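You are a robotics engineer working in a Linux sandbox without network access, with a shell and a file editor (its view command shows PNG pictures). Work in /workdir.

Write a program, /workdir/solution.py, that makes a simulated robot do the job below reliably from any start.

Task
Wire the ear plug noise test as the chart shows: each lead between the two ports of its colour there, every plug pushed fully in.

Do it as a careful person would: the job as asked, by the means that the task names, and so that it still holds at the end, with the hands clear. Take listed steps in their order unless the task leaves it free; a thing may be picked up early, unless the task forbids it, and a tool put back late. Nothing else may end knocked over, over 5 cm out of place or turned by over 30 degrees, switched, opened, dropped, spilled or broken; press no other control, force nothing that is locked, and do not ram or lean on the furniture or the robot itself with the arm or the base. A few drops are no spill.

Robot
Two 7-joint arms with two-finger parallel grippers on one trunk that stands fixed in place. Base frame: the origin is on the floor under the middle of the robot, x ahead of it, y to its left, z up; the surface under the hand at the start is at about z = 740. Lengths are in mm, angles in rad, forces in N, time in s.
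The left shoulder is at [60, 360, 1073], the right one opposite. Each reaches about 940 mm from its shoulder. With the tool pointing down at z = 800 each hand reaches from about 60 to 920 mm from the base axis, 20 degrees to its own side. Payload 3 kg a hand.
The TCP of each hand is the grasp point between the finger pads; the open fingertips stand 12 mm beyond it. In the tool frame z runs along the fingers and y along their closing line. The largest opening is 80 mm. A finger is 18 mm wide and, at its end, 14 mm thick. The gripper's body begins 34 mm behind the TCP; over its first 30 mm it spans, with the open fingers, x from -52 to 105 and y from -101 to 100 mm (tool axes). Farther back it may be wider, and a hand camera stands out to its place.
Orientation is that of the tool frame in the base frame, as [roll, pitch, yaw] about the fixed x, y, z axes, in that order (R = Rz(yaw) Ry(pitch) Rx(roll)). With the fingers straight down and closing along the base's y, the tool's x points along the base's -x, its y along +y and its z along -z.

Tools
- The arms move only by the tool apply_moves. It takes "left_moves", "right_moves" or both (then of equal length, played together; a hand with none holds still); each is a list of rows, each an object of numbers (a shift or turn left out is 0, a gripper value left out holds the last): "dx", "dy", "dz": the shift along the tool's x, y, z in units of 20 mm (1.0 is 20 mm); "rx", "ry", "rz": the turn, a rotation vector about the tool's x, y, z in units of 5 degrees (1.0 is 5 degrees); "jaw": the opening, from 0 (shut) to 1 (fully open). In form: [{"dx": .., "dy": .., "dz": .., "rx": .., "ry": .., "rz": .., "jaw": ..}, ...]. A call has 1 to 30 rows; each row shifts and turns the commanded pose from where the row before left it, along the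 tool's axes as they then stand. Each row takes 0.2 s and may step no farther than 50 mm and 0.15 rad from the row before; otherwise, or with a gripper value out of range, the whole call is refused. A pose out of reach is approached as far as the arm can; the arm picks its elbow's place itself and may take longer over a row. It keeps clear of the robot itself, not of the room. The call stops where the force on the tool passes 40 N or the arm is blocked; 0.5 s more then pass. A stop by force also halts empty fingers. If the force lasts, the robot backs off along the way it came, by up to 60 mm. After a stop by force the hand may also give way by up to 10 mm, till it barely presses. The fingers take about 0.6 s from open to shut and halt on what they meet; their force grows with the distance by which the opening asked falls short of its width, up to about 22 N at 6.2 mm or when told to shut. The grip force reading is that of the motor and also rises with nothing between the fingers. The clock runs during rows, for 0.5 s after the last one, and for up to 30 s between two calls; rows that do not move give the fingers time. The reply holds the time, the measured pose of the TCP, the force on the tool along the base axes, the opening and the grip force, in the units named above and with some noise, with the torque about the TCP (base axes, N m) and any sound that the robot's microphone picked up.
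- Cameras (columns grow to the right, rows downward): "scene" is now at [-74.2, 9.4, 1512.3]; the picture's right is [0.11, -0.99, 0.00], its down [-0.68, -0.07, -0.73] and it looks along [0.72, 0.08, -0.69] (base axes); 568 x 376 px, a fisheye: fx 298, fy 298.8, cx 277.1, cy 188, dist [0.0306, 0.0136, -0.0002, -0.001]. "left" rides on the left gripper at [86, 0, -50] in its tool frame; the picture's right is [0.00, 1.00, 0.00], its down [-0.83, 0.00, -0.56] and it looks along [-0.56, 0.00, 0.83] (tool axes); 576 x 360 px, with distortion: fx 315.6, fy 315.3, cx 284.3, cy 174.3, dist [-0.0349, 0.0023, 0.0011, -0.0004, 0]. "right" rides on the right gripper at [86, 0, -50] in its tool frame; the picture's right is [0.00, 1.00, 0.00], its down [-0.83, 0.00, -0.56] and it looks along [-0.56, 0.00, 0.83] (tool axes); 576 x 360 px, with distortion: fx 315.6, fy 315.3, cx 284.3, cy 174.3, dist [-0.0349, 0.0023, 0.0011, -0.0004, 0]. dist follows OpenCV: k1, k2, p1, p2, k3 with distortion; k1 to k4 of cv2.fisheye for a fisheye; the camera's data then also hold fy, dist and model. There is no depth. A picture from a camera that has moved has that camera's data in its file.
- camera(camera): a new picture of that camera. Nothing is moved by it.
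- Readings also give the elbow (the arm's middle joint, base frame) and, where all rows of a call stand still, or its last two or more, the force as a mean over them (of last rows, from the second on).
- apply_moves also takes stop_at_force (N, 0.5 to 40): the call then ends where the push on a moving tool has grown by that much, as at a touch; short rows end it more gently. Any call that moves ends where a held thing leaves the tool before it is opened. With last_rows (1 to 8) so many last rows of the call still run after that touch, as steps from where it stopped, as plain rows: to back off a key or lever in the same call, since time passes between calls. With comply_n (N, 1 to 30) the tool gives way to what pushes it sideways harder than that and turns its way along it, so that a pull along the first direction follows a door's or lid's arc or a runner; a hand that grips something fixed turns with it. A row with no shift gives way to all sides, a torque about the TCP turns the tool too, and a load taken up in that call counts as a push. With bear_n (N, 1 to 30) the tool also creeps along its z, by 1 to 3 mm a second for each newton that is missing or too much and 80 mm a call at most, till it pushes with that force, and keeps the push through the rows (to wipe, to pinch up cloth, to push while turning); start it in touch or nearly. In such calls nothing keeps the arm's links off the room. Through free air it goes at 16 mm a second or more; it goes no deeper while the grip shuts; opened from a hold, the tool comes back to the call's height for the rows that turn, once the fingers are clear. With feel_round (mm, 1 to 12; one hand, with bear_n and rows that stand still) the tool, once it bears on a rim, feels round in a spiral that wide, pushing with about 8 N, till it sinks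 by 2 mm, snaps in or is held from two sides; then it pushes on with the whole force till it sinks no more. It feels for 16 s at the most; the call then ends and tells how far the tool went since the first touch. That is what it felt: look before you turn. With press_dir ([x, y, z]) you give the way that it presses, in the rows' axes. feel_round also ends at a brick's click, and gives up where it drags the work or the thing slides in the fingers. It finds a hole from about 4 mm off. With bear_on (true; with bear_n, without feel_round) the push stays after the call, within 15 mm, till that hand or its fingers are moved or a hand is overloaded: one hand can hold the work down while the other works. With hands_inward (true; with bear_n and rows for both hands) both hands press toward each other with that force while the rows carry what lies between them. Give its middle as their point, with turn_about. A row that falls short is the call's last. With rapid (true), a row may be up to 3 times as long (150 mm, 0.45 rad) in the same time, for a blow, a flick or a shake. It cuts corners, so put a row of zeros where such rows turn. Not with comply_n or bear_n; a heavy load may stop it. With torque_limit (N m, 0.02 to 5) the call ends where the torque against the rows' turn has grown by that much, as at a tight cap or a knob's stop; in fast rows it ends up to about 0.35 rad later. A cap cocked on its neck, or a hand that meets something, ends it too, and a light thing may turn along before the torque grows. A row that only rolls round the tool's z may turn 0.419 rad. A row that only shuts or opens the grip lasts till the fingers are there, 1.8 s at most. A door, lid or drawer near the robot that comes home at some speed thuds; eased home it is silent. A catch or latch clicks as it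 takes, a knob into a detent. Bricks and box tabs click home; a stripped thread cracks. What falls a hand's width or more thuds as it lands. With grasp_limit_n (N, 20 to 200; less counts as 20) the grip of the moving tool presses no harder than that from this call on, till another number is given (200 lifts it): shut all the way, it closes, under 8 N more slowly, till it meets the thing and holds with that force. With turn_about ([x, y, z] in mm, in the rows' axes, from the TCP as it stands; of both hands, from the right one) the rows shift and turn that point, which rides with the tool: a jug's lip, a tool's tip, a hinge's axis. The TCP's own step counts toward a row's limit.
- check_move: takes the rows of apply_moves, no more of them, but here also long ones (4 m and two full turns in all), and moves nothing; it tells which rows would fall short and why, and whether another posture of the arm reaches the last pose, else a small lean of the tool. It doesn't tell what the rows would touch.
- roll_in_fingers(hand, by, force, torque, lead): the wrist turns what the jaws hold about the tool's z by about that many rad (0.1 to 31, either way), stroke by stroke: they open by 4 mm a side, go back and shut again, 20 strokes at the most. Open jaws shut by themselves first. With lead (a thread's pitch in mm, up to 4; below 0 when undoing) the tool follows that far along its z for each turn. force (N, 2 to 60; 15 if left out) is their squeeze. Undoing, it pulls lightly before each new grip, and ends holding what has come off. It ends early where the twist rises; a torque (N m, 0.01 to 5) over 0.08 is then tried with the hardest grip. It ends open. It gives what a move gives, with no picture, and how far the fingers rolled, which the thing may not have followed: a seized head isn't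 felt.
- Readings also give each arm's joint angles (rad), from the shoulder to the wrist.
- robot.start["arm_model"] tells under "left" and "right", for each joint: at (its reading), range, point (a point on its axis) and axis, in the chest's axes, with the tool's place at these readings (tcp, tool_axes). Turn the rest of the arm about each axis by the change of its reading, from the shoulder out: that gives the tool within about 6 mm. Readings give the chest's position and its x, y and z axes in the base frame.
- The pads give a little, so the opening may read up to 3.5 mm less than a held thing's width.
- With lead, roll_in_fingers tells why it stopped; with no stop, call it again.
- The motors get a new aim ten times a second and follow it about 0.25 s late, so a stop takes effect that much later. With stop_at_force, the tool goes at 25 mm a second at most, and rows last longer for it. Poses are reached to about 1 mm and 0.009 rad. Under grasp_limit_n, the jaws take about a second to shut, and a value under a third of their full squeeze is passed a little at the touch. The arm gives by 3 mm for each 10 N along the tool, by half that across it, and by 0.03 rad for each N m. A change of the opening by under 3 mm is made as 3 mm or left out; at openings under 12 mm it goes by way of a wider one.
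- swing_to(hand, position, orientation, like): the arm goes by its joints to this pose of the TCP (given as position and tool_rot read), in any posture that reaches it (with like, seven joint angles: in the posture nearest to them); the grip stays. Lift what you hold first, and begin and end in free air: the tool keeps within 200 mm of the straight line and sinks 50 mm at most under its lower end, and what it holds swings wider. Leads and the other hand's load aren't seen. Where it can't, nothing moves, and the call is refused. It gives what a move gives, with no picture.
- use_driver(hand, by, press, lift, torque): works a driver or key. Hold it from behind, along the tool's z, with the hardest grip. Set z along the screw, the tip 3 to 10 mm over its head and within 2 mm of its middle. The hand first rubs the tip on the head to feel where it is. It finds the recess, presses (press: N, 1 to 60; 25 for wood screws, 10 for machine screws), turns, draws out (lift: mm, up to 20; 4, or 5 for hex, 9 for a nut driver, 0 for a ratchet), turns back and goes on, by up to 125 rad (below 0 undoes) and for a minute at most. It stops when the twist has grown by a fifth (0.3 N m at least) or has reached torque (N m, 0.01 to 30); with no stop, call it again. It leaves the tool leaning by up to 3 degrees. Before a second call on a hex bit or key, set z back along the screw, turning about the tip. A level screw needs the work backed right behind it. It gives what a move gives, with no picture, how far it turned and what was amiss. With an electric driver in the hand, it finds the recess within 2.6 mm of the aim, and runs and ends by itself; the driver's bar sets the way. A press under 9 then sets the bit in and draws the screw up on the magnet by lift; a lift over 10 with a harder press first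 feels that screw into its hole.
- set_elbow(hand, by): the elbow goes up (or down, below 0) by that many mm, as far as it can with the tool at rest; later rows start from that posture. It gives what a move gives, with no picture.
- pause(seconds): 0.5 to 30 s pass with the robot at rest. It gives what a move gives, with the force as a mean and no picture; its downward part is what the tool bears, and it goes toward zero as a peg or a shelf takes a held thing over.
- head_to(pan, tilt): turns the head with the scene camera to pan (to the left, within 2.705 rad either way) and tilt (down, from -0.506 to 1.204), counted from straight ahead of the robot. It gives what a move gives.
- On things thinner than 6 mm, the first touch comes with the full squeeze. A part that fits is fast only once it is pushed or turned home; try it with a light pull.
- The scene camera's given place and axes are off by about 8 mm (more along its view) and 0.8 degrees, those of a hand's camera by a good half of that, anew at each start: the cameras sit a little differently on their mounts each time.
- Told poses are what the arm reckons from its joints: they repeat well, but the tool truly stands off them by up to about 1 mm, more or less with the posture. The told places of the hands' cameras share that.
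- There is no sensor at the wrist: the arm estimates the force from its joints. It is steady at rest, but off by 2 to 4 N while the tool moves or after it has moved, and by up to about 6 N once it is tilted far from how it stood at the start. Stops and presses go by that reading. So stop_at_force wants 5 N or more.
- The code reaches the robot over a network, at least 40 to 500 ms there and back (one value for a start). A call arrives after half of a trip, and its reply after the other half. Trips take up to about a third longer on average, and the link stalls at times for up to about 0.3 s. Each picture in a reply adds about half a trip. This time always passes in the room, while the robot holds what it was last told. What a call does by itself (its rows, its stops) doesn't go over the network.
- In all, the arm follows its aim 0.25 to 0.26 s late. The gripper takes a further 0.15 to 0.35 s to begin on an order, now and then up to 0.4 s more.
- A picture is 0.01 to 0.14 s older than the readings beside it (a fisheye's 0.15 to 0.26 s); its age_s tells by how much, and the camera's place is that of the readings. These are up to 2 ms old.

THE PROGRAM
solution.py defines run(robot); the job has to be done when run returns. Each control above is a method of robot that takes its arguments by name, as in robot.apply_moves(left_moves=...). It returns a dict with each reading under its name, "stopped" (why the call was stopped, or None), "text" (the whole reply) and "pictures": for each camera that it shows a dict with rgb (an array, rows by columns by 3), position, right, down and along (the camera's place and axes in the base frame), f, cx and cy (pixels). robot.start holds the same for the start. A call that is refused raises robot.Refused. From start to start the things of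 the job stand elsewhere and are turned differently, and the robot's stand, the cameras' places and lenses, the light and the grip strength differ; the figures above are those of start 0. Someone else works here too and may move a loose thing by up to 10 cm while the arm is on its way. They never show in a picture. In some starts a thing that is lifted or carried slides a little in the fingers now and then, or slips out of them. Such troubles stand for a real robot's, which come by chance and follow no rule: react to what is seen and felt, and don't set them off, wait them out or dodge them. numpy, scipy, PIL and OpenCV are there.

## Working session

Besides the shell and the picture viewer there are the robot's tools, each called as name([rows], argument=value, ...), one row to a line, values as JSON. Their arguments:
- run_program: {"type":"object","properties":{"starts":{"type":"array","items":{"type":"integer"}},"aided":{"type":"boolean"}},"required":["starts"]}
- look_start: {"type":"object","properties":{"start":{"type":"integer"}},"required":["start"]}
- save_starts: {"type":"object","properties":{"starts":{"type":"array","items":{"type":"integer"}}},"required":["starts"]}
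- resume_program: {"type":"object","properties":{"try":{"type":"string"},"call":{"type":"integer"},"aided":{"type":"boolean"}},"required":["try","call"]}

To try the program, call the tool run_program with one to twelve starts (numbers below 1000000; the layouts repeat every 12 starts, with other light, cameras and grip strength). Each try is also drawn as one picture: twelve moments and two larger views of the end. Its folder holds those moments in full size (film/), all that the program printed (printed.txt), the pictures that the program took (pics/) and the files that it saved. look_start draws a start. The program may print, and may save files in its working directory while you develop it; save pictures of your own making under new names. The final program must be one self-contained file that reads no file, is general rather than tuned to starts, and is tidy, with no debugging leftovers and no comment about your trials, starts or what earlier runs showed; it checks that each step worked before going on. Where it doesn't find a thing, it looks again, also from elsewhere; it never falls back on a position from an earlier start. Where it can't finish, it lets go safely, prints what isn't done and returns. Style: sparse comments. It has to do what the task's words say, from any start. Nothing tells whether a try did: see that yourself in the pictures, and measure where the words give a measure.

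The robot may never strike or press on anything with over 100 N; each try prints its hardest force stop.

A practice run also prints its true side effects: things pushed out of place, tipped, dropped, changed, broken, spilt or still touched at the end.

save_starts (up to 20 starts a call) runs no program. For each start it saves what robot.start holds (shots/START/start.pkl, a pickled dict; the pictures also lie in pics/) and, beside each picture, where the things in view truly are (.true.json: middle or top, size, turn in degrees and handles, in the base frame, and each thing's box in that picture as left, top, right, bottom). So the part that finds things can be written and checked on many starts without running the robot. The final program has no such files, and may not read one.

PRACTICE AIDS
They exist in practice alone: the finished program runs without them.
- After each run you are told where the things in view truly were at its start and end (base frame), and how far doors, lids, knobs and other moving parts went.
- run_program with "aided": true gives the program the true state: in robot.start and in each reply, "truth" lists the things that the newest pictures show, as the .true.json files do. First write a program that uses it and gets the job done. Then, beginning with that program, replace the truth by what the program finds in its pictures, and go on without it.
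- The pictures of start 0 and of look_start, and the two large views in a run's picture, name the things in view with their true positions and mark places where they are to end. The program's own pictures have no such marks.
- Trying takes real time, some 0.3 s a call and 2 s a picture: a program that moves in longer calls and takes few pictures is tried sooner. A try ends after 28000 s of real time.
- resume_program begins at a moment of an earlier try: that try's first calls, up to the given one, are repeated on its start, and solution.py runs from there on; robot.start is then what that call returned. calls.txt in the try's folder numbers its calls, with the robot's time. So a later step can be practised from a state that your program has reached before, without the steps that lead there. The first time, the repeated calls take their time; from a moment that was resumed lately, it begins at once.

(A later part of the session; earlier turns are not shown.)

```bash
cd /workdir && cat src/e_map.py src/d_bench.py
```

```text
Plug = namedtuple("Plug", "colour middle deg score cable")


def outline_score(view, colour, middles, degs, radius):
    """How well level plug bodies at these poses fit the edge of their colour in a picture (1 at best)."""
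    axis = heading(degs)[:, None]
    sight = (middles - view.eye)[:, None]
    side = np.cross(axis, sight)
    side /= np.linalg.norm(side, axis=2, keepdims=True)
    rim = np.cross(side, axis)
    rim *= -np.sign(np.sum(rim * sight, 2, keepdims=True) * np.sum(axis * sight, 2, keepdims=True) + 1e-9)
    run, arc = np.linspace(-0.9, 0.9, 8), np.radians(np.linspace(25, 155, 6))
    on_axis = np.concatenate([run, run, np.ones(6), -np.ones(6)])[:, None]
    on_side = np.concatenate([np.ones(8), -np.ones(8), np.cos(arc), np.cos(arc)])[:, None]
    on_rim = np.concatenate([np.zeros(16), np.sin(arc), -np.sin(arc)])[:, None]
    outward = np.where(np.abs(on_axis) == 1, on_axis * axis, on_side * side)
    edge = middles[:, None] + on_axis * BODY / 2 * axis + radius * (on_side * side + on_rim * rim)
    steps = np.array([0.5, 1.2, 2.2, 3.4])
    points = edge[:, :, None] + outward[:, :, None] * np.concatenate([-steps, steps])[:, None]
    cover = np.clip(tint(view.sample(view.chroma, points), colour) / 0.6, 0, 1)
    return (cover[..., :4] - cover[..., 4:]).mean((1, 2))


def fit_plug(view, colour, start, radius):
    """Middle, bearing of the pin and score of the plug that lies near `start`."""
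    middle, deg = at_height(start, TABLE + radius), 0.0
    for shift, turns in ((3.0, np.arange(0, 180, 15)), (1.5, 5 * np.arange(-2, 3)), (0.5, 2 * np.arange(-2, 3)),
                         (0.2, 0.7 * np.arange(-2, 3))):
        dx, dy, turn = (g.ravel() for g in np.meshgrid(np.arange(-2, 3), np.arange(-2, 3), turns))
        middles = middle + shift * np.column_stack([dx, dy, 0 * dx])
        scores = outline_score(view, colour, middles, deg + turn, radius)
        middle, deg = middles[scores.argmax()], deg + turn[scores.argmax()]

    def tail(d):
        """Evidence of the dark relief and of the cable on the side that `d` points to."""
        cable = lattice(middle, heading(d + 90), np.arange(-7, 7.1), heading(d), np.arange(28, 40, 2.0))
        relief = lattice(middle, heading(d + 90), np.arange(-2.5, 2.6), heading(d), np.arange(18, 23.0))
        return tint(view.sample(view.chroma, cable), colour).max(1).mean() - 0.6 * view.sample(view.log, relief).mean()

    return middle, wrap(deg + 180 * (tail(deg) > tail(deg + 180))), scores.max()


def fit_seated(view, socket):
    """How a plug in a socket is off its known seat (mm outward, mm leftward, degrees), and the score of that fit."""
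    deg, off = socket.device.deg, np.zeros(3)
    for ranges in ((np.arange(-14, 34, 2), np.arange(-24, 25, 2), (-14, -7, 0, 7, 14)), [np.arange(-2, 2.1, 0.5)] * 2 + [range(-6, 7, 2)]):
        offs = off + np.array(list(product(*ranges)))
        middles = socket.out(BODY / 2) + offs[:, :2] @ np.array([-heading(deg), heading(deg + 90)])
        scores = outline_score(view, socket.colour, middles, deg + offs[:, 2], socket.kind.radius)
        off = offs[scores.argmax()]
    return off, scores.max()


def fit_held(view, colour, centre, deg, radius):
    """Middle of the rear face of a plug that is seen from behind near `centre`, and the score of that fit."""
    arc, steps = np.radians(np.arange(-40, 221, 10)), np.array([0.25, 0.6, 1.1])
    spokes = np.outer(np.cos(arc), heading(deg + 90)) + np.outer(np.sin(arc), UP)
    rim = spokes[:, None] * (radius + np.concatenate([-steps, steps]))[:, None]
    grid = np.array(list(product(range(-4, 5), repeat=3))) @ np.array([2 * heading(deg), 0.6 * heading(deg + 90), UP])
    for scale in (1.0, 0.3, 0.1):
        centres = centre + scale * grid
        cover = np.clip(tint(view.sample(view.chroma, centres[:, None, None] + rim), colour) / 0.6, 0, 1)
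        scores = (cover[..., :3] - cover[..., 3:]).mean((1, 2))
        centre = centres[scores.argmax()]
    return centre, scores.max()


class TableMap:
    """The leads as they lie before the devices, at 1 mm a cell, from a row of pictures and maybe a `close` one."""

    def __init__(self, bench, views, close=None):
        self.bench, self.views = bench, views
        self.corner = np.array([-520.0, -40.0])
        self.points = lattice(bench.point(*self.corner, TABLE + 3), heading(bench.deg + 90), np.arange(1040),
                              -heading(bench.deg), np.arange(400))
        self.sources = views + ([close] if close else [])
        chromas = np.array([view.sample(view.chroma, self.points) for view in self.sources])
        shown = np.array([view.shows(self.points) for view in self.sources])
        distances = np.array([np.where(seen & ~self.hidden(view), np.linalg.norm(self.points - view.eye, axis=2), np.inf)
                              for view, seen in zip(self.sources, shown)])
        self.source, self.seen = distances.argmin(0), np.isfinite(distances.min(0))
        c = np.take_along_axis(chromas, self.source[None, ..., None], 0)[0] * self.seen[..., None]
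        narrow = stand_out(c, 51)
        self.tints = {k: np.minimum(tint(narrow, k), tint(c, k)) for k in PIGMENTS}
        aloft = np.zeros(self.seen.shape, bool)
        for colour in {s.colour for s in bench.sockets if s.filled}:
            layers = tint(chromas[:len(views)], colour) * shown[:len(views)]
            flat = np.where(shown[:len(views)].sum(0) > 1, cv2.dilate(self.match(layers, (0, 3, 6)), np.ones((3, 3))), 1)
            flat = np.minimum(self.tints[colour], flat)
            raised = self.match(layers * (self.gap_to(flat > 0.3) > 4), range(9, 42, 3)) * (bench.out(self.points) > 30)
            self.tints[colour] = np.maximum(flat, raised)
            aloft |= raised > 0.3
        self.plugs = [p for colour in PIGMENTS for p in self.find_plugs(colour)]
        self.gaps = {k: self.gap_to(self.cells_of(k)) for k in PIGMENTS}
        self.gap_aloft = self.gap_to(aloft)
        wired = [k for k in PIGMENTS if all(s.filled for s in bench.pair(k))]
        self.loops = {k: self.gap_to_hull(np.vstack([self.attached(k)] + [s.place for s in bench.pair(k)])) for k in wired}

    def match(self, layers, heights):
        """Where two of the pictures' layers agree on a thing at one of these heights."""
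        matches = []
        for height in heights:
            warped = []
            for view, layer in zip(self.views, layers):
                scale = 1 / (1 - height / (view.eye[2] - TABLE - 3))
                warp = np.column_stack([scale * np.eye(2), (1 - scale) * self.cell(view.eye)])
                warped.append(cv2.warpAffine(layer, warp, layer.shape[::-1], flags=cv2.INTER_LINEAR | cv2.WARP_INVERSE_MAP))
            matches.append(np.sort(warped, 0)[-2])
        return np.max(matches, 0)

    def cell(self, points):
        return np.stack([self.bench.left(points), self.bench.out(points)], -1) - self.corner

    def at(self, image, points):
        return lookup(image, self.cell(points))

    def draw(self, mask, points):
        cv2.fillConvexPoly(mask, cv2.convexHull(np.round(self.cell(points)).astype(np.int32)), 1)

    def hidden(self, view):
        mask = np.zeros(self.points.shape[:2], np.uint8)
        for block in self.bench.blocks():
            rays = block.corners() - view.eye
            self.draw(mask, view.eye + rays * ((TABLE - view.eye[2]) / np.minimum(rays[:, 2], -20))[:, None])
        return cv2.dilate(mask, np.ones((5, 5), np.uint8)) > 0

    def footprint(self, plugs):
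        mask = np.zeros(self.points.shape[:2], np.uint8)
        for plug in plugs:
            kind = self.bench.pair(plug.colour)[0].kind
            for back, front, half in ((-BODY / 2, BODY / 2, kind.radius), (-BODY / 2 - RELIEF, BODY / 2 + kind.pin, 3.5)):
                self.draw(mask, lattice(plug.middle, heading(plug.deg), [back, front],
                                        heading(plug.deg + 90), [-half, half]).reshape(-1, 3))
        return mask > 0

    def trail(self, points, width):
        mask = np.zeros(self.seen.shape, np.uint8)
        return cv2.polylines(mask, [np.round(self.cell(points)).astype(np.int32)], False, 1, width) > 0

    def cells_of(self, colour):
        labels, _ = ndimage.label(self.tints[colour] > 0.24, np.ones((3, 3)))
        large, plugs = np.bincount(labels.ravel()) > 25, [p for p in self.plugs if p.colour == colour]
        return np.any([large[labels] & (labels > 0), self.footprint(plugs)] + [self.trail(p.cable, 2) for p in plugs], 0)

    def attached(self, colour):
        """Points of a wired lead, without stray specks of its colour."""
        labels, _ = ndimage.label(self.gaps[colour] < 12)
        return self.points[(self.gaps[colour] == 0) & (np.bincount(labels.ravel())[labels] > 2000)]

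    @staticmethod
    def gap_to(mask):
        return np.minimum(cv2.distanceTransform((~mask).astype(np.uint8), cv2.DIST_L2, 5), 500)

    def gap_to_plugs(self, but=None):
        return self.gap_to(self.footprint([p for p in self.plugs if but is None or p.middle is not but.middle]))

    def gap_to_hull(self, points):
        mask = np.zeros(self.seen.shape, np.uint8)
        self.draw(mask, points)
        return self.gap_to(mask > 0)

    def gap_to_loops(self, colour):
        """Distance from the wired leads that this one is too short to be linked with, and from what they enclose."""
        return np.min([np.full(self.seen.shape, 500, np.float32)]
                      + [gap for k, gap in self.loops.items() if self.bench.span(k, colour) > 130], 0)

    def enclosed(self, plug):
        """How many points of a plug's cable lie in or behind such a loop: they must be drawn out from under it."""
        inside = self.at(self.gap_to_loops(plug.colour), np.vstack([plug.middle, plug.cable[:55]])) < 2
        return inside.nonzero()[0].max() + 1 if inside.any() else 0

    def gap(self, but=None):
        """Distance of each cell from the nearest lead, leaving out the one of colour `but`."""
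        return np.min([g for colour, g in self.gaps.items() if colour != but], 0)

    def limits(self):
        """The least and the greatest (left, out) for laying a plug: somewhat beyond the leads, but short of the table's edges."""
        cells = self.cell(np.vstack([self.lead(p.colour) for p in self.plugs] + [s.out(60) for s in self.bench.sockets]))
        (near, inner), (far, outer) = cells.min(0).astype(int), cells.max(0).astype(int)
        shades = np.array([view.sample(view.log, self.points) for view in self.sources])

        def steps(axis):
            contrast = np.abs(ndimage.correlate1d(shades, np.repeat([0.25, 0, -0.25], [4, 9, 4]), axis))
            return np.where(self.seen, np.take_along_axis(contrast, self.source[None], 0)[0], 1)

        def room(profile, most):
            return np.argmax(np.append(profile[10:most], 1) > 0.25)

        front, ends = np.percentile(steps(1)[:, near:far], 70, 1), np.percentile(steps(2)[inner + 40:outer], 70, 0)
        return (self.corner + (near - room(ends[near::-1], 70), inner),
                self.corner + (far + room(ends[far:], 150), outer + room(front[outer:], 70)))

    def with_arches(self, colours):
        """The map as it will be once these leads hang from their sockets."""
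        table = copy(self)
        table.bench, table.gaps, table.loops = deepcopy(self.bench), dict(self.gaps), dict(self.loops)
        for colour in colours:
            arch = self.bench.arch(colour)
            band = self.trail(arch, 20)
            table.gaps[colour], table.loops[colour] = np.minimum(self.gaps[colour], self.gap_to(band)), self.gap_to_hull(arch)
            table.gap_aloft = np.minimum(table.gap_aloft, self.gap_to(band & (self.bench.out(self.points) < 135)))
            for socket in table.bench.pair(colour):
                socket.filled = True
        return table

    def without(self, colour):
        table = copy(self)
        table.plugs = [p for p in self.plugs if p.colour != colour]
        table.gaps = {k: gap for k, gap in self.gaps.items() if k != colour}
        return table

    def mate(self, plug):
        return next((p for p in self.plugs if p.colour == plug.colour and p.middle is not plug.middle), None)

    def lead(self, colour):
        """Points of a loose lead, 1 mm apart."""
        cables = [np.vstack([p.middle, p.cable[:75]]) for p in self.plugs if p.colour == colour]
        return np.vstack([c[:-1] + f * np.diff(c, axis=0) for c in cables for f in (0, 0.25, 0.5, 0.75)])

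    def lies_on(self, top, colour):
        points = self.lead(colour)
        return (self.at(self.tints[top], points) > np.maximum(self.at(self.tints[colour], points), 0.25)).sum() >= 3

    def find_plugs(self, colour):
        pair = self.bench.pair(colour)
        rows, cols = peaks(cv2.GaussianBlur(np.clip(self.tints[colour] / 0.6, 0, 1), (0, 0), 4.5), 21, 0.42)
        found = []
        for r, k in zip(rows[:7], cols[:7]):
            if self.seen[r, k]:
                found.append(fit_plug(self.sources[self.source[r, k]], colour, self.points[r, k], pair[0].kind.radius))
        plugs = []
        for middle, deg, score in sorted(found, key=lambda f: -f[2]):
            if score > 0.42 and all(np.linalg.norm(middle - p.middle) > 11 for p in plugs):
                plugs.append(Plug(colour, middle, deg, score, self.trace(colour, middle, deg)))
        seated = [s for s in pair if s.filled]
        if len(plugs) + len(seated) == 1:
            # A plug that doesn't show is taken to be at the end of the cable, with a score of 0.
            cable = (plugs[0].cable if plugs else self.trace(colour, seated[0].out(BODY / 2), seated[0].device.deg))[::-1]
            if len(cable) > 50:
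                plugs.append(Plug(colour, cable[3], bearing(cable[3] - cable[10]), 0, cable[10:]))
        return plugs[:len(pair) - len(seated)]

    def trace(self, colour, middle, deg):
        """Points of the cable, 4 mm apart, from the end of a plug's relief on."""
        image = cv2.GaussianBlur(np.minimum(self.tints[colour], 0.8), (0, 0), 1.0)
        deg, turns, ahead = deg + 180, np.arange(-30, 31, 2.0), np.arange(3.0, 16.0, 2.0)
        path, blind = [at_height(middle + (BODY / 2 + RELIEF) * heading(deg), TABLE + CABLE_RADIUS)], 0
        while len(path) < CABLE_LENGTH / 4 and blind < 6:
            support = self.at(image, path[-1] + heading(deg + turns)[:, None] * ahead[:, None]).mean(1)
            best = np.argmax(support - 0.002 * np.abs(turns))
            deg += turns[best]
            path.append(path[-1] + 4 * heading(deg))
            blind = 0 if self.at(image, path[-1]) > 0.15 else blind + 1
        return np.array(path[:len(path) - blind])


class Socket:
    def __init__(self, device, name, offset, kind):
        self.device, self.offset, self.kind = device, offset, kind
        self.name = f"{device.name} {name}"
        self.colour, self.filled, self.home = None, False, False
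        self.plug_off = np.zeros(3)

    @property
    def place(self):
        return self.device.face + self.offset * heading(self.device.deg + 90)

    def out(self, mm):
        return self.place - mm * heading(self.device.deg)


class Device:
    def __init__(self, name, width, depth, height, sockets):
        self.name, self.width, self.depth, self.height = name, width, depth, height
        self.sockets = [Socket(self, *s) for s in sockets]
        self.face, self.deg = None, None

    @property
    def block(self):
        return Block(self.face, self.deg, self.width, self.depth, TABLE, TABLE + self.height)


class Block(namedtuple("Block", "front deg width depth low high")):
    """An upright box, given by the middle of its front and the bearing into it."""

    def distance(self, points):
        """How far points are from the box, or from the column beneath it; negative inside."""
        q = points - self.front
        side = np.abs(q @ heading(self.deg + 90)) - self.width / 2
        deep = np.abs(q @ heading(self.deg) - self.depth / 2) - self.depth / 2
        return np.maximum(np.maximum(side, deep), points[..., 2] - self.high)

    def corners(self):
        return np.array([at_height(self.front + s * self.width / 2 * heading(self.deg + 90) + d * heading(self.deg), z)
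                         for s in (-1, 1) for d in (0, self.depth) for z in (self.low, self.high)])


class Bench:
    """The row of devices; `middle` lies on the line of their faces and `deg` is the bearing into them."""

    def __init__(self, middle, deg):
        self.middle, self.deg = middle, deg
        self.devices = [Device(*d) for d in DEVICES]
        self.sockets = [s for d in self.devices for s in d.sockets]

    def point(self, left, out, z):
        return at_height(self.middle + left * heading(self.deg + 90) - out * heading(self.deg), z)

    def left(self, points):
        return (points - self.middle) @ heading(self.deg + 90)

    def out(self, points):
        return (self.middle - points) @ heading(self.deg)

    def align(self):
        """Lays the row's line through the sockets."""
        places = np.array([s.place for s in self.sockets])
        self.deg -= np.degrees(np.arctan(np.polyfit(self.left(places), -self.out(places), 1)[0]))
        along = self.left(places)
        self.middle = self.point((along.min() + along.max()) / 2, self.out(places).mean(), TABLE)

    def blocks(self):
        found = [d.block for d in self.devices if d.face is not None]
        chart, reach = Block(self.point(0, -95, TABLE), self.deg, 700, 100, TABLE, TABLE + 400), BODY + RELIEF
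        return found + [chart] + [Block(s.out(reach), s.device.deg, 17, reach, s.place[2] - 8.5, s.place[2] + 8.5)
                                  for s in self.sockets if s.filled]

    def distance(self, points):
        return np.min([block.distance(points) for block in self.blocks()], 0)

    def pair(self, colour):
        return [s for s in self.sockets if s.colour == colour]

    def span(self, colour, other):
        """The least distance between the sockets of two leads."""
        return min(np.linalg.norm(s.place - t.place) for s, t in product(self.pair(colour), self.pair(other)))

    def arch(self, colour):
        """Points of the half ellipse that a lead makes between its sockets."""
        a, b = (s.out(BODY + RELIEF) for s in self.pair(colour))
        angles, depth = np.linspace(0, np.pi, 30)[:, None], 2 * CABLE_LENGTH / np.pi - np.linalg.norm(a - b) / 2
        return (a + b) / 2 + np.cos(angles) * (a - b) / 2 - np.sin(angles) * depth * heading(self.deg)
```

```bash
cd /workdir && cat src/a_geom.py src/b_sock.py src/c_row.py src/f_chart.py; cat dev/ed.py dev/sum.py dev/pics.py
```

```text
"""Wire the ear plug noise test: four leads, eight plugs, as the chart shows."""
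from collections import Counter, defaultdict, namedtuple
from contextlib import suppress
from copy import copy, deepcopy
from itertools import product

import cv2
import numpy as np
from scipy import ndimage
from scipy.optimize import least_squares
from scipy.spatial.distance import pdist
from scipy.spatial.transform import Rotation

UP = np.array([0.0, 0.0, 1.0])
TABLE = 740.0
SOCKET_HEIGHT = 40.5
RING = 10.0
BODY = 30.0
RELIEF = 10.0
CABLE_RADIUS = 2.2
CABLE_LENGTH = 390.0

Kind = namedtuple("Kind", "radius pin")
JACK, MINI, POWER = Kind(7.5, 30.0), Kind(6.0, 14.0), Kind(6.0, 10.0)

# Name, width, depth, height and sockets (name, place to the left of the middle, plug), from left to right.
DEVICES = (
    ("speaker", 90, 100, 153, (("INPUT", 0, MINI),)),
    ("test ears", 130, 100, 94, (("LEFT", 30, JACK), ("RIGHT", -30, JACK))),
    ("level meter", 220, 108, 118, (("TONE", 78, MINI), ("LEFT", 26, JACK), ("RIGHT", -26, JACK), ("POWER", -78, POWER))),
    ("battery pack", 90, 110, 88, (("POWER", 0, POWER),)),
)

# Hue, hue tolerance (degrees) and full strength in log chroma.
PIGMENTS = {"red": (35, 18, 1.3), "yellow": (84, 11, 1.6), "green": (172, 28, 0.62), "blue": (243, 22, 1.1)}


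class Setback(Exception):
    """A step did not work; the job goes on from a new look."""


np.set_printoptions(precision=1, suppress=True, linewidth=200)  #DBG
def log(*a, quiet=False):  #DBG
    with open('log.txt', 'a') as f: print(*a, file=f)  #DBG
def heading(deg):
    a = np.radians(deg)
    return np.stack([np.cos(a), np.sin(a), np.zeros_like(a)], -1)


def bearing(v):
    return float(np.degrees(np.arctan2(v[1], v[0])))


def wrap(deg):
    return (deg + 180.0) % 360.0 - 180.0


def at_height(p, z):
    return np.array([p[0], p[1], z], float)


def tool(deg, tilt):
    """Tool axes with the fingers leaning by `tilt` toward the bearing `deg`, the camera trailing."""
    angles = np.stack(np.broadcast_arrays(deg, np.negative(tilt)), -1)
    return Rotation.from_euler("ZY", angles, degrees=True).as_matrix() @ np.diag([-1.0, 1.0, -1.0])


def chroma(rgb):
    """Colour without brightness, taking the lighter half of the picture as grey."""
    r, g, b = np.moveaxis(np.log(cv2.GaussianBlur(rgb, (0, 0), 0.7) + 4), -1, 0)
    c = np.dstack([0.866 * (r - g), (r + g) / 2 - b])
    return c - np.median(c[g >= np.median(g)], 0)


def stand_out(c, width):
    """Chroma less that of the surroundings, so that only narrow things keep theirs."""
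    coded = np.clip(c * 100 + 128, 0, 255).astype(np.uint8)
    return c - (np.dstack([cv2.medianBlur(coded[..., i].copy(), width) for i in (0, 1)]) - 127.5) / 100


def tint(c, colour):
    """How strongly the chroma `c` shows a colour: about 1 on it, 0.3 at its edge."""
    hue, tolerance, full = PIGMENTS[colour]
    off = np.abs(wrap(np.degrees(np.arctan2(c[..., 1], c[..., 0])) - hue))
    return (np.hypot(c[..., 0], c[..., 1]) / full * np.clip(3 - 2 * off / tolerance, 0, 1)).astype(np.float32)


class View:
    """A picture with its camera; `mount` is the shared correction of the camera's told place."""

    def __init__(self, pic, mount):
        self.pic, self.mount = pic, mount
        self.rgb = np.asarray(pic["rgb"], np.float32)
        self.log = np.log(cv2.GaussianBlur(self.rgb.mean(2), (0, 0), 0.6) + 8)
        self.chroma = chroma(self.rgb)
        self.told = np.array(pic["position"], float)
        self.told_axes = Rotation.from_matrix(np.column_stack([pic["right"], pic["down"], pic["along"]])).as_matrix()
        self.dist = np.array(pic["dist"], float)
        self.fisheye = pic["model"] == "fisheye"
        self.K = np.array([[pic["f"], 0, pic["cx"]], [0, pic["fy"], pic["cy"]], [0, 0, 1]], float)

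    @property
    def eye(self):
        return self.told + self.told_axes @ self.mount[:3]

    @property
    def axes(self):
        return self.told_axes @ Rotation.from_rotvec(self.mount[3:]).as_matrix()

    def project(self, points):
        q = (np.asarray(points, float) - self.eye) @ self.axes
        x, y, z, k = q[..., 0], q[..., 1], q[..., 2], self.dist
        if self.fisheye:
            r = np.maximum(np.hypot(x, y), 1e-9)
            t = np.arctan2(r, z)
            s = t * (1 + t**2 * (k[0] + t**2 * (k[1] + t**2 * (k[2] + t**2 * k[3])))) / r
            a, b = x * s, y * s
        else:
            z = np.maximum(z, 0.3 * np.hypot(x, y) + 1e-3)
            x, y = x / z, y / z
            r2 = np.minimum(x * x + y * y, 3.0)
            s = 1 + r2 * (k[0] + r2 * (k[1] + r2 * k[4]))
            a = x * s + 2 * k[2] * x * y + k[3] * (r2 + 2 * x * x)
            b = y * s + k[2] * (r2 + 2 * y * y) + 2 * k[3] * x * y
        return np.stack([self.K[0, 0] * a + self.K[0, 2], self.K[1, 1] * b + self.K[1, 2]], -1)

    def rays(self, pixels):
        undistort = cv2.fisheye.undistortPoints if self.fisheye else cv2.undistortPoints
        xy = undistort(np.asarray(pixels, float).reshape(-1, 1, 2), self.K, self.dist)[:, 0]
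        d = np.column_stack([xy, np.ones(len(xy))]) @ self.axes.T
        return d / np.linalg.norm(d, axis=1, keepdims=True)

    def on_plane(self, pixels, point, normal):
        d = self.rays(pixels)
        return self.eye + d * ((point - self.eye) @ normal / (d @ normal))[:, None]

    def shows(self, points, margin=4):
        """True where points fall in the picture, clear of the band that the fingers may cover."""
        u, v = np.moveaxis(self.project(points), -1, 0)
        h, w = self.log.shape
        return (u > margin) & (u < w - margin) & (v > margin) & (v < (h if self.fisheye else 0.77 * h) - margin)

    def sample(self, image, points):
        return lookup(image, self.project(points))


def lookup(image, pixels):
    flat = np.asarray(pixels, np.float32).reshape(-1, 2)
    padded = np.zeros((-(-len(flat) // 1024) * 1024, 2), np.float32)
    padded[:len(flat)] = flat
    out = cv2.remap(image, padded.reshape(-1, 1024, 2), None, cv2.INTER_LINEAR, borderMode=cv2.BORDER_REPLICATE)
    return out.reshape((-1,) + image.shape[2:])[:len(flat)].reshape(pixels.shape[:-1] + image.shape[2:])


def lattice(origin, ex, xs, ey, ys):
    return origin + np.asarray(xs)[None, :, None] * ex + np.asarray(ys)[:, None, None] * ey


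def ring_score(view, centres, deg):
    """How much each point looks like the middle of a socket on an upright face (about 1 at best)."""
    mid = view.project(centres)
    side, up = view.project(centres + heading(deg + 90)) - mid, view.project(centres + UP) - mid
    total = 0
    for t in np.arange(20) * np.pi / 10:
        spoke = side * np.cos(t) + up * np.sin(t)
        core, small, wide, gap, rim = (lookup(view.log, mid + r * spoke) for r in (0.5, 2.6, 3.9, 7.4, RING))
        total = total + 1.2 * np.tanh((rim - gap) / 0.1) + 0.8 * np.tanh((np.maximum(small, wide) - np.maximum(gap, core)) / 0.1)
    return total / 40


def ring_centre(view, centre, deg):
    """The pixel about which the socket near `centre` is most nearly round, and how round that is."""
    t = np.arange(60) * np.pi / 30
    spokes = np.cos(t)[:, None] * heading(deg + 90) + np.sin(t)[:, None] * UP
    radii = np.arange(1.0, 12.6, 0.25)
    for _ in range(8):
        points = centre + spokes[:, None] * radii[:, None]
        polar = view.sample(view.log, points)
        polar = polar - ndimage.gaussian_filter1d(polar, 6, axis=1, mode="nearest")
        profile = np.median(polar, 0)
        slope = np.gradient(profile, radii)
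        likeness = polar @ profile / (np.linalg.norm(polar, axis=1) * np.linalg.norm(profile) + 1e-9)
        shift = -(polar @ slope) / (np.maximum(polar @ profile / (profile @ profile + 1e-9), 0.5) * (slope @ slope) + 1e-9)
        weight = np.clip(likeness - 0.3, 0.01, 1) * view.shows(points[:, -1], 0)
        design = np.column_stack([np.cos(t), np.sin(t), np.ones(len(t))])
        fit = np.zeros(3)
        for _ in range(3):
            w = weight / np.sqrt(1 + ((shift - design @ fit) / 0.4) ** 2)
            fit = np.linalg.lstsq(design * w[:, None], shift * w, rcond=None)[0]
        centre = centre + np.clip(fit[0], -1, 1) * heading(deg + 90) + np.clip(fit[1], -1, 1) * UP
    return view.project(centre), float(np.percentile(likeness, 45))


def find_rings(view, origin, deg, across, deep, z):
    """Pixels of the sockets in a picture, searched for at height z round `origin`."""
    points = lattice(at_height(origin, z), heading(deg + 90), np.arange(-across, across, 0.9),
                     heading(deg), np.arange(-deep, deep, 1.5))
    seen = view.shows(points, 14) & ((points - view.eye) @ heading(deg) > 60)
    if not seen.any():
        return []
    score = np.zeros(seen.shape)
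    score[seen] = ring_score(view, points[seen], deg)
    peaks = (score == ndimage.maximum_filter(score, 25)) & (score > 0.4)
    return [ring_centre(view, p, deg) + (s,) for p, s in zip(points[peaks], score[peaks])]



def peaks(image, spacing, least):
    """Rows and columns of the local maxima, strongest first."""
    rows, cols = np.nonzero((image == ndimage.maximum_filter(image, spacing)) & (image > least))
    order = np.argsort(-image[rows, cols])
    return rows[order], cols[order]


def rough_layout(view):
    """Middle of the leads and the bearing across them, away from the robot, from a head picture."""
    points = lattice(UP * (TABLE + 6), heading(0), np.arange(150, 1100, 2.0), heading(90), np.arange(-900, 900, 2.0))
    c = cv2.GaussianBlur(view.sample(view.chroma, points), (0, 0), 2.0)
    narrow, pairs = stand_out(c, 21), []
    for colour in PIGMENTS:
        strength = np.minimum(tint(narrow, colour), tint(c, colour)) * view.shows(points)
        rows, cols = peaks(strength, 15, 0.12)
        spots = list(zip(points[rows[:4], cols[:4]], strength[rows[:4], cols[:4]]))
        ends = [(min(sa, sb), a, b) for i, (a, sa) in enumerate(spots) for b, sb in spots[:i]
                if 250 < np.linalg.norm(a - b) < 520]
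        if ends:
            pairs.append(max(ends, key=lambda e: e[0])[1:])
    if len(pairs) < 2:
        return None
    pairs = np.array(pairs)
    middles, spans = pairs.mean(1), pairs[:, 0] - pairs[:, 1]
    spans /= np.linalg.norm(spans, axis=1, keepdims=True)
    alike = (np.abs(spans @ spans.T) > 0.8) & (np.linalg.norm(middles[:, None] - middles, axis=2) < 230)
    group = alike[alike.sum(1).argmax()]
    if group.sum() < 2:
        return None
    middle, across = middles[group].mean(0), np.linalg.svd(spans[group, :2])[2][1]
    return at_height(middle, TABLE), bearing(across * np.sign(across @ middle[:2]))


def sighted(sightings):
    """The places of sockets, each from a single (view, pixel) sighting."""
    return np.array([view.on_plane(pixel, UP * (TABLE + SOCKET_HEIGHT), UP)[0] for view, pixel in sightings]).reshape(-1, 3)


def level(sightings, mount):
    """Shifts the camera's `mount` up or down until the sightings of each socket fall together."""
    def bunching(height):
        mount[1] = height
        return np.exp(-(pdist(sighted(sightings)) / 9) ** 2).sum()

    mount[1] = max(mount[1] + np.arange(-18, 19, 1.5), key=bunching)


def gather(sightings):
    """Groups sightings by socket; gives each group with its place."""
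    groups = []
    for (view, pixel), place in zip(sightings, sighted(sightings)):
        gaps = [np.linalg.norm(np.mean(g[1], 0) - place) for g in groups]
        if not gaps or min(gaps) > 25:
            groups.append(([], []))
            gaps.append(0)
        seen, places = groups[int(np.argmin(gaps))]
        seen.append((view, pixel))
        places.append(place)
    return [(seen, np.mean(places, 0)) for seen, places in groups if len(seen) > 1]


def adjust(groups, mount=None):
    """Places of the sockets that best explain the sightings; refines the camera's `mount` too, if given."""
    free = 0 if mount is None else 6

    def errors(x):
        if free:
            mount[:] = x[:6]
        places = x[free:].reshape(-1, 3)
        pixels = [view.project(place) - pixel for (seen, _), place in zip(groups, places) for view, pixel in seen]
        priors = [(places[:, 2] - TABLE - SOCKET_HEIGHT) / 1.5, x[:free] / np.repeat([12, 0.02], 3)[:free]]
        return np.concatenate(pixels + priors)

    start = np.concatenate(([mount] if free else []) + [place for _, place in groups])
    best = least_squares(errors, start, loss="soft_l1", f_scale=0.6, x_scale="jac").x
    errors(best)
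    return best[free:].reshape(-1, 3)


def face_bearing(views, middle, width, guess):
    """The bearing into a device's face at which its print agrees best between the views."""
    views = [v for v in views if v.shows(middle, 20)]
    xs, zs = np.arange(4 - width / 2, width / 2 - 4, 0.6), np.arange(-35, 30, 0.6)

    def agreement(deg):
        points = lattice(middle, heading(deg + 90), xs, UP, zs)
        prints = []
        for view in views:
            patch = view.sample(view.log, points)
            patch = cv2.GaussianBlur(patch, (0, 0), 1.0) - cv2.GaussianBlur(patch, (0, 0), 3.5)
            patch = np.tanh(patch / 0.06) * view.shows(points)
            prints.append(patch.ravel() / (np.linalg.norm(patch) + 1e-9))
        return np.sum(np.sum(prints, 0) ** 2)

    for step in (3.0, 0.5):
        tries = guess + step * np.arange(-7, 8)
        guess = tries[np.argmax([agreement(deg) for deg in tries])]
    return guess


def read_chart(view, bench):
    """The colours of the chart's ports from left to right, or None if they aren't all seen."""
    points = lattice(bench.point(0, -130, TABLE), heading(bench.deg + 90), np.arange(400, -400, -1.0), UP, np.arange(170, 420.0))
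    c = view.sample(view.chroma, points)
    narrow, seen = stand_out(c, 41), view.shows(points)
    strength = {k: cv2.GaussianBlur(np.minimum(tint(narrow, k), tint(c, k)) * seen, (0, 0), 2.5) for k in PIGMENTS}
    dots = []
    for colour, image in strength.items():
        rows, cols = peaks(image, 21, 0.15)
        dots += [(k, r, colour) for r, k in zip(rows[:2], cols[:2])]
    if len(dots) < len(bench.sockets):
        return None
    cols, rows, colours = zip(*sorted(dots))
    in_line = np.abs(np.polyval(np.polyfit(cols, rows, 1), cols) - rows).max() < 6
    fitting = len({(colour, s.kind) for colour, s in zip(colours, bench.sockets)}) == len(PIGMENTS)
    return colours if in_line and fitting else None
def sub(f,a,b,n=1):
    s=open(f).read(); assert s.count(a)>=1,(f,a); assert n!=1 or s.count(a)==1,(f,a,s.count(a)); open(f,'w').write(s.replace(a,b))
def between(f,start,end,new):
    s=open(f).read(); i=s.index(start); j=s.index(end,i) if end else len(s); open(f,'w').write(s[:i]+new+s[j:])
A,E,D,G,H,J='src/a_geom.py','src/e_map.py','src/d_bench.py','src/g_hand.py','src/h_plan.py','src/i_job.py'
import sys,glob,re
for d in sys.argv[1:]:
    for r in sorted(glob.glob('/workdir/runs/%s*'%d)):
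        print('==',r.split('/')[-1])
        for l in open(r+'/log.txt'):
            l=l.rstrip().replace('np.float64','')
            if l.startswith('   play') and ('40 N' in l or 'blocked' in l): print(l[:260])
            elif l.startswith('   swing refused'): print(l[:200])
            elif l.startswith(('   play','  picture','   swing','  inspect ','MAP','  down')) and 'closer' not in l: continue
            else: print(re.sub(r' +',' ',l).replace("'",'')[:330])
        print(open(r+'/printed.txt').read()[-700:])
import sys,glob,subprocess
# pics.py run cols scale gain n...
r=glob.glob('/workdir/runs/%s*'%sys.argv[1])[0]
fs=[f for f in sorted(glob.glob(r+'/pics/*.png'),key=lambda f:int(f.split('/')[-1].split('_')[0])) if not f.split('/')[-1].startswith('000')]
sel=[fs[int(a)-1] if a.isdigit() else glob.glob(r+'/map%02d*.jpg'%int(a[1:]))[0] for a in sys.argv[5:]]
subprocess.run(['python3','/workdir/dev/mont.py','/tmp/m.png']+sys.argv[2:5]+sel)
```

```bash
cd /workdir && cp -r src old/src_021 && python3 dev/build.py
```

```text
1672 lines
```

run_program(starts=[61,66,57])

```text
start 61: the program ran to its end; ended at 1442 s after 744 calls; force stops 1, the hardest at 40 N; side effects: none; picture: runs/021_start61/film.png
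truly, at the start (base frame, mm): yellow lead middle [709.0, 293.0, 743.0]; yellow plug middle [827.0, 492.0, 746.0], turned -24.0 degrees; yellow plug middle [597.0, 91.0, 746.0], turned -31.0 degrees; blue lead middle [603.0, 168.0, 744.0]; blue plug middle [814.0, 282.0, 747.0], turned -67.0 degrees; blue plug middle [410.0, 28.0, 747.0], turned 128.0 degrees; red lead middle [702.0, 249.0, 744.0]; red plug middle [890.0, 398.0, 747.0], turned 126.0 degrees; red plug middle [537.0, 76.0, 747.0], turned -38.0 degrees; green lead middle [604.0, 272.0, 743.0]; green plug middle [721.0, 462.0, 746.0], turned 159.0 degrees; green plug middle [444.0, 109.0, 746.0], turned 125.0 degrees; battery pack middle [527.0, -82.0, 784.0], turned -139.0 degrees; level meter middle [674.0, 41.0, 799.0], turned -135.0 degrees; wiring chart middle [752.0, -48.0, 934.0], turned -134.0 degrees; test ear block middle [796.0, 189.0, 787.0], turned -134.0 degrees
truly, at the end (base frame, mm): yellow lead middle [707.0, 301.0, 762.0]; yellow plug middle [873.0, 319.0, 780.0], turned 47.0 degrees; yellow plug middle [682.0, 142.0, 780.0], turned 42.0 degrees; blue lead middle [624.0, 221.0, 766.0]; blue plug middle [795.0, 231.0, 780.0], turned 45.0 degrees; blue plug middle [651.0, 100.0, 780.0], turned 46.0 degrees; red lead middle [520.0, 194.0, 762.0]; red plug middle [614.0, 63.0, 780.0], turned 45.0 degrees; green lead middle [491.0, 96.0, 763.0]; green plug middle [489.0, -47.0, 780.0], turned -128.0 degrees; green plug middle [570.0, 34.0, 779.0], turned -179.0 degrees; tone speaker middle [917.0, 274.0, 816.0], turned -135.0 degrees; test ear block middle [814.0, 170.0, 787.0], turned -135.0 degrees; level meter middle [674.0, 40.0, 799.0], turned -135.0 degrees; wiring chart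 middle [752.0, -48.0, 934.0], turned -134.0 degrees
Setback: the blue lead is not in the fingers
Setback: the fingers met something above the table
Setback: the red plug has slipped in the fingers
Setback: the red lead can't be taken where it was meant to be
Setback: the red lead can't be taken where it was meant to be
Setback: the red lead can't be taken where it was meant to be
Setback: the level meter TONE socket is not where it was
Not done: no plug is seated in test ears RIGHT

start 66: the program ran to its end; ended at 1881 s after 1027 calls; force stops 2, the hardest at 44 N; side effects: none; picture: runs/021_start66/film.png
truly, at the start (base frame, mm): yellow lead middle [681.0, 269.0, 743.0]; yellow plug middle [832.0, 445.0, 746.0], turned -42.0 degrees; yellow plug middle [533.0, 92.0, 746.0], turned 135.0 degrees; blue lead middle [684.0, 117.0, 743.0]; blue plug middle [850.0, 290.0, 747.0], turned 126.0 degrees; blue plug middle [518.0, -56.0, 748.0], turned -34.0 degrees; red lead middle [658.0, 167.0, 743.0]; red plug middle [834.0, 330.0, 747.0], turned 130.0 degrees; red plug middle [482.0, 4.0, 747.0], turned -36.0 degrees; green lead middle [615.0, 154.0, 747.0]; green plug middle [642.0, 99.0, 746.0], turned -55.0 degrees; green plug middle [467.0, 33.0, 746.0], turned -40.0 degrees; battery pack middle [579.0, -126.0, 784.0], turned -135.0 degrees; level meter middle [709.0, 6.0, 799.0], turned -135.0 degrees; wiring chart middle [844.0, -23.0, 934.0], turned -135.0 degrees
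truly, at the end (base frame, mm): yellow lead middle [677.0, 271.0, 743.0]; yellow plug middle [533.0, 91.0, 746.0], turned 3.0 degrees; blue lead middle [698.0, 249.0, 765.0]; blue plug middle [800.0, 217.0, 779.0], turned 58.0 degrees; blue plug middle [693.0, 74.0, 780.0], turned 43.0 degrees; red lead middle [635.0, 300.0, 745.0]; red plug middle [852.0, 314.0, 748.0], turned -81.0 degrees; red plug middle [549.0, 176.0, 748.0], turned -164.0 degrees; green lead middle [633.0, 304.0, 747.0]; green plug middle [829.0, 382.0, 747.0], turned -53.0 degrees; green plug middle [496.0, 160.0, 746.0], turned 167.0 degrees; level meter middle [714.0, 13.0, 799.0], turned -136.0 degrees; test ear block middle [840.0, 154.0, 787.0], turned -123.0 degrees; battery pack middle [580.0, -127.0, 784.0], turned -135.0 degrees; wiring chart middle [844.0, -23.0, 934.0], turned -135.0 degrees; tone speaker middle [959.0, 246.0, 816.0], turned -135.0 degrees
Setback: the blue plug has slipped in the fingers
Setback: the blue lead can't be taken where it was meant to be
Setback: the blue lead can't be taken where it was meant to be
Setback: the blue lead can't be taken where it was meant to be
Setback: the blue lead is not in the fingers
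Setback: the blue lead is not in the fingers
Setback: the blue lead is not in the fingers
Setback: the blue lead is not in the fingers
Setback: the lead is caught on something
Setback: the green lead can't be taken where it was meant to be
Setback: the lead is caught on something
Setback: the blue lead is not in the fingers
Setback: the blue lead is not in the fingers
Setback: the blue lead is not in the fingers
Setback: the fingers met something above the table
Setback: the level meter RIGHT socket is not where it was
Setback: the level meter was not found again
Setback: the level meter RIGHT socket is not where it was
Setback: the level meter was not found again
Setback: the level meter RIGHT socket is not where it was
Setback: the level meter was not found again
Setback: the fingers met something above the table
Setback: the hand did not get to where it was sent
Setback: the fingers met something above the table
Setback: the level meter RIGHT socket is not where it was
Setback: the level meter was not found again
Setback: the fingers met something above the table
Setback: the level meter RIGHT socket is not where it was
Setback: the level meter was not found again
Setback: the level meter RIGHT socket is not where it was
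Not done: no plug is seated in speaker INPUT, test ears LEFT, test ears RIGHT, level meter TONE, level meter RIGHT, level meter POWER, battery pack POWER

start 57: the program ran to its end; ended at 1073 s after 580 calls; force stops 0; side effects: none; picture: runs/021_start57/film.png
truly, at the start (base frame, mm): yellow lead middle [492.0, 218.0, 743.0]; yellow plug middle [656.0, 381.0, 746.0], turned -42.0 degrees; yellow plug middle [327.0, 55.0, 746.0], turned 130.0 degrees; blue lead middle [583.0, 110.0, 743.0]; blue plug middle [765.0, 266.0, 747.0], turned 130.0 degrees; blue plug middle [403.0, -49.0, 747.0], turned -48.0 degrees; red lead middle [544.0, 129.0, 743.0]; red plug middle [722.0, 290.0, 747.0], turned 130.0 degrees; red plug middle [366.0, -31.0, 747.0], turned -45.0 degrees; green lead middle [597.0, 246.0, 743.0]; green plug middle [752.0, 416.0, 746.0], turned -42.0 degrees; green plug middle [442.0, 77.0, 746.0], turned 137.0 degrees; wiring chart middle [755.0, -35.0, 934.0], turned -135.0 degrees; level meter middle [620.0, 20.0, 799.0], turned -138.0 degrees; battery pack middle [490.0, -106.0, 784.0], turned -135.0 degrees; test ear block middle [788.0, 146.0, 787.0], turned -135.0 degrees
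truly, at the end (base frame, mm): yellow lead middle [670.0, 268.0, 759.0]; yellow plug middle [844.0, 290.0, 780.0], turned -133.0 degrees; yellow plug middle [644.0, 104.0, 780.0], turned 46.0 degrees; blue lead middle [682.0, 213.0, 774.0]; blue plug middle [763.0, 213.0, 780.0], turned 45.0 degrees; blue plug middle [612.0, 62.0, 780.0], turned 45.0 degrees; red lead middle [574.0, 185.0, 763.0]; red plug middle [728.0, 163.0, 780.0], turned 45.0 degrees; red plug middle [576.0, 24.0, 780.0], turned 45.0 degrees; green lead middle [399.0, 12.0, 770.0]; green plug middle [457.0, -80.0, 780.0], turned -133.0 degrees; green plug middle [532.0, -5.0, 780.0], turned 64.0 degrees; tone speaker middle [889.0, 246.0, 816.0], turned -135.0 degrees; test ear block middle [788.0, 145.0, 787.0], turned -135.0 degrees; wiring chart middle [755.0, -35.0, 934.0], turned -135.0 degrees; level meter middle [635.0, 1.0, 799.0], turned -135.0 degrees
Setback: the fingers met something above the table
Not done: no plug is seated in test ears LEFT
```

```bash
cd /workdir && python3 dev/sum.py 021_start57 | grep -v "ring off\|push back\|shut in"
```

```text
== 021_start57
 STALL in travel
 STALL in travel
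sockets [2, 4, 4, 3, 4, 5, 4, 3] mount [-3.09496, 2.07353, 12.10134, 0.00074, 0.00045, 0.00295]
 level meter [583.2 57.8 780.4] -47.8
 test ears [751.7 179.8 780.4] -45.0
 speaker [835.4 291. 780.3] -34.7
 battery pack [450.3 -69.5 780.3] -44.2
sockets [5, 5, 6, 4, 5, 5, 4, 3] mount [-2.67219, 1.48743, 11.68909, 0.00134, -0.00021, 0.00263]
 level meter [596.9 38.8 780.3] -44.9
 test ears [752.3 180.2 780.3] -45.4
 speaker [852.9 280.3 780.2] -45.3
 battery pack [467.6 -90.7 780.3] -43.8
limits (array([-340., 49.]), array([426., 237.]))
options [(r, 167, 98, 43, 0, 0), (r, -292, 110, -138, 0, 0), (y, 191, 209, 45, 0, 0), (y, -268, 199, -135, 0, 0), (g, 287, 168, 47, 0, 0), (g, -171, 136, -132, 0, 0), (b, 182, 51, 41, 0, 0), (b, -277, 72, -139, 0, 0)]
 lay blue at (9, 118, -11)
 pinch 126.0 53.0 deg -21 tilt 16 open 57 over 32 fwd True cost 6.6
options [(r, 168, 98, 42, 1, 0), (r, -292, 110, -139, 1, 0), (y, 191, 209, 45, 1, 0), (y, -268, 199, -135, 1, 0), (g, 287, 167, 47, 1, 0), (g, -172, 136, -132, 1, 0), (b, -12, 118, -56, 0, 0), (b, -268, 67, -113, 0, 0)]
 lay blue at (348, 194, 11) regrip
 pinch -263.0 69.0 deg -83 tilt 24 open 36 over -20 fwd True cost 3.3
 regrip: off [-1.1 0.7 0.5]
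 grip blue 338.0 200.0 11 -> level meter LEFT back 0
 held [-0.6 -1.5 0.3] 0.73
 poke 0 0 depth 8.0 side 0.2 up 0.4
 push [ 0.7 -0.1 -0.1] snap F [-10.3 -0.5 3.2]
 pushed level meter LEFT snap slid -3.3
options [(r, 167, 98, 44, 1, 0), (r, -292, 110, -139, 1, 0), (y, 191, 209, 45, 1, 0), (y, -268, 199, -135, 1, 0), (g, 287, 167, 47, 1, 0), (g, -172, 136, -134, 1, 0), (b, 17, 139, -18, 0, 0)]
 lay blue at (105, 60, -41) regrip
 pinch 15.0 143.0 deg -17 tilt 0 open 22 over -20 fwd True cost 2.4
 regrip: off [-0.4 -1.1 0.5]
 grip blue 104.0 72.0 -41 -> test ears LEFT back 0
 held [ 0.2 -1.4 -0.6] 0.47
 poke 0 0 depth 8.3 side -0.2 up -0.5
 pushed test ears LEFT slid -15.3
 inspect closer test ears LEFT [10. -0.5 0. ] 0.73 True
 inspect closer test ears LEFT [10.5 -0.5 2. ] 0.73 True
options [(r, -292, 110, -137, 0, 0), (r, 168, 98, 46, 0, 0), (y, 191, 209, 46, 0, 0), (y, -268, 200, -135, 0, 0), (g, 287, 167, 47, 0, 0), (g, -172, 136, -132, 0, 0)]
 lay red at (95, 104, 5)
 pinch 116.0 97.0 deg 12 tilt 24 open 25 over 28 fwd True cost 2.2
options [(r, 104, 125, 34, 0, 0), (r, -305, 70, -118, 0, 0), (y, 191, 209, 45, 0, 0), (y, -268, 199, -136, 0, 0), (g, 287, 167, 47, 1, 0), (g, -172, 137, -131, 1, 0)]
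 lay red at (-264, 111, -90) regrip
 pinch -296.0 73.0 deg -88 tilt 24 open 36 over -17 fwd True cost 0.9
 regrip: off [-0.5 -0.6 0.3]
 grip red -256.0 120.0 -90 -> level meter RIGHT back 0
 held [ 0.2 -1.9 -0.4] 0.62
 poke 0 0 depth 8.2 side -0.3 up 0.5
 push [ 1.7 0.1 -0.5] snap F [-9.9 -1.3 0.8]
 pushed level meter RIGHT snap slid -2.3
options [(r, 118, 126, 15, 0, 0), (y, 191, 209, 45, 1, 0), (y, -268, 199, -135, 1, 0), (g, 287, 167, 48, 1, 0), (g, -173, 143, -137, 1, 0)]
 lay red at (241, 119, 20) regrip
 pinch 127.0 120.0 deg 1 tilt 0 open 28 over -35 fwd True cost 0.5
 regrip: off [0.4 0.6 0.6]
 grip red 230.0 124.0 20 -> test ears RIGHT back 0
 held [-2.6 -1.6 -0.7] 0.59
 poke 0 0 depth 8.4 side -0.1 up -0.2
 push [-0.2 0.2 -0.7] None F [-12.4 -3.6 3.3]
 push [ 2.3 0.3 -0.7] snap F [-14.5 -4.6 0.8]
 pushed test ears RIGHT snap slid -1.7
options [(y, 191, 209, 46, 0, 0), (y, -268, 199, -135, 0, 0), (g, 287, 167, 47, 0, 0), (g, -173, 144, -137, 0, 0)]
 grip green -160.0 145.0 -136 -> level meter POWER back 0.0
 held [ 4.2 -1.6 0.2] 0.63
 poke 0 0 depth 3.5 side -0.1 up 0.5
 again depth 4.1 True F [-0.4 -1.3 3.4]
 poke 0 2 depth 2.4 side 0.1 up -0.1
 again depth 4.8 False F [-0.5 -0.5 0. ]
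 push [ 0.1 0.3 -1.9] snap F [-12.2 -3. 3.8]
 pushed level meter POWER snap slid -3.9
options [(y, 191, 209, 44, 0, 0), (y, -268, 199, -135, 0, 0), (g, 206, 168, 33, 0, 0)]
 grip green 196.0 168.0 32 -> battery pack POWER back 0.0
 held [ 2.2 -1.7 0.5] 0.72
 held [ 2.2 -1.4 1.2] 0.73
 poke 0 0 depth 4.1 side -0.2 up -0.4
 again depth 4.7 True F [-0.8 -0.9 2.2]
 poke 0 2 depth 1.9 side -0.1 up -0.8
 again depth 4.8 False F [-9.7 -0.2 1.1]
 push [0.2 0.3 0.1] snap F [-10.1 -0.6 2.3]
 pushed battery pack POWER snap slid -3.8
options [(y, 191, 207, 45, 0, 0), (y, -268, 199, -133, 0, 0)]
 grip yellow -256.0 201.0 -133 -> level meter TONE back 0.0
 held [ 1. -1.4 -0.2] 0.68
 held [ 0.8 -1.3 -0.3] 0.71
 poke 0 0 depth 6.8 side 0.1 up 0.3
 push [-3.3 0.1 -0.3] None F [-13.9 -1.6 3.1]
 push [ 0.8 0.1 -0.4] snap F [-12.2 -0.3 2.5]
 pushed level meter TONE snap slid -3.2
options [(y, 224, 201, 0, 0, 0)]
 grip yellow 215.0 208.0 -1 -> speaker INPUT back 0.0
 held [ 1. -1.5 0.3] 0.72
 poke 0 0 depth 5.6 side -0.4 up 0.2
 again depth 8.1 False F [ 0.3 -0.3 0.4]
 push [-0.3 0.1 -0.1] snap F [-11.7 -4.2 1.8]
 pushed speaker INPUT snap slid -4.3
options []
 inspect closer speaker INPUT [-3. -0.5 -2. ] 0.66 False
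 inspect closer test ears RIGHT [-2.5 -0.5 0. ] 0.69 False
 inspect closer level meter TONE [-4. -0.5 0. ] 0.67 False
 inspect closer level meter LEFT [-2. -0.5 0. ] 0.60 False
 inspect closer level meter RIGHT [-2.5 -0.5 0. ] 0.71 False
 inspect closer level meter POWER [-3.5 -0.5 0. ] 0.64 False
 inspect closer battery pack POWER [-3.5 -1.5 0. ] 0.55 False
options [(b, 165, 7, -45, 0, 0)]
 lay blue at (271, 138, 16)
 pinch 184.0 92.0 deg -53 tilt 8 open 15 over 68 fwd True cost 3.8
SETBACK the fingers met something above the table
 inspect closer speaker INPUT [-2.5 -0.5 0. ] 0.67 False
 inspect closer test ears RIGHT [-2. -1. 0.] 0.69 False
 inspect closer level meter TONE [-3.5 -0.5 0. ] 0.69 False
 inspect closer level meter LEFT [-1.5 -0.5 0. ] 0.59 False
 inspect closer level meter RIGHT [-2.5 -0.5 0. ] 0.71 False
 inspect closer level meter POWER [-4. -0.5 0. ] 0.65 False
 inspect closer battery pack POWER [-3.5 -1. 0. ] 0.56 False
options []
options []
Setback: the fingers met something above the table
Not done: no plug is seated in test ears LEFT
```

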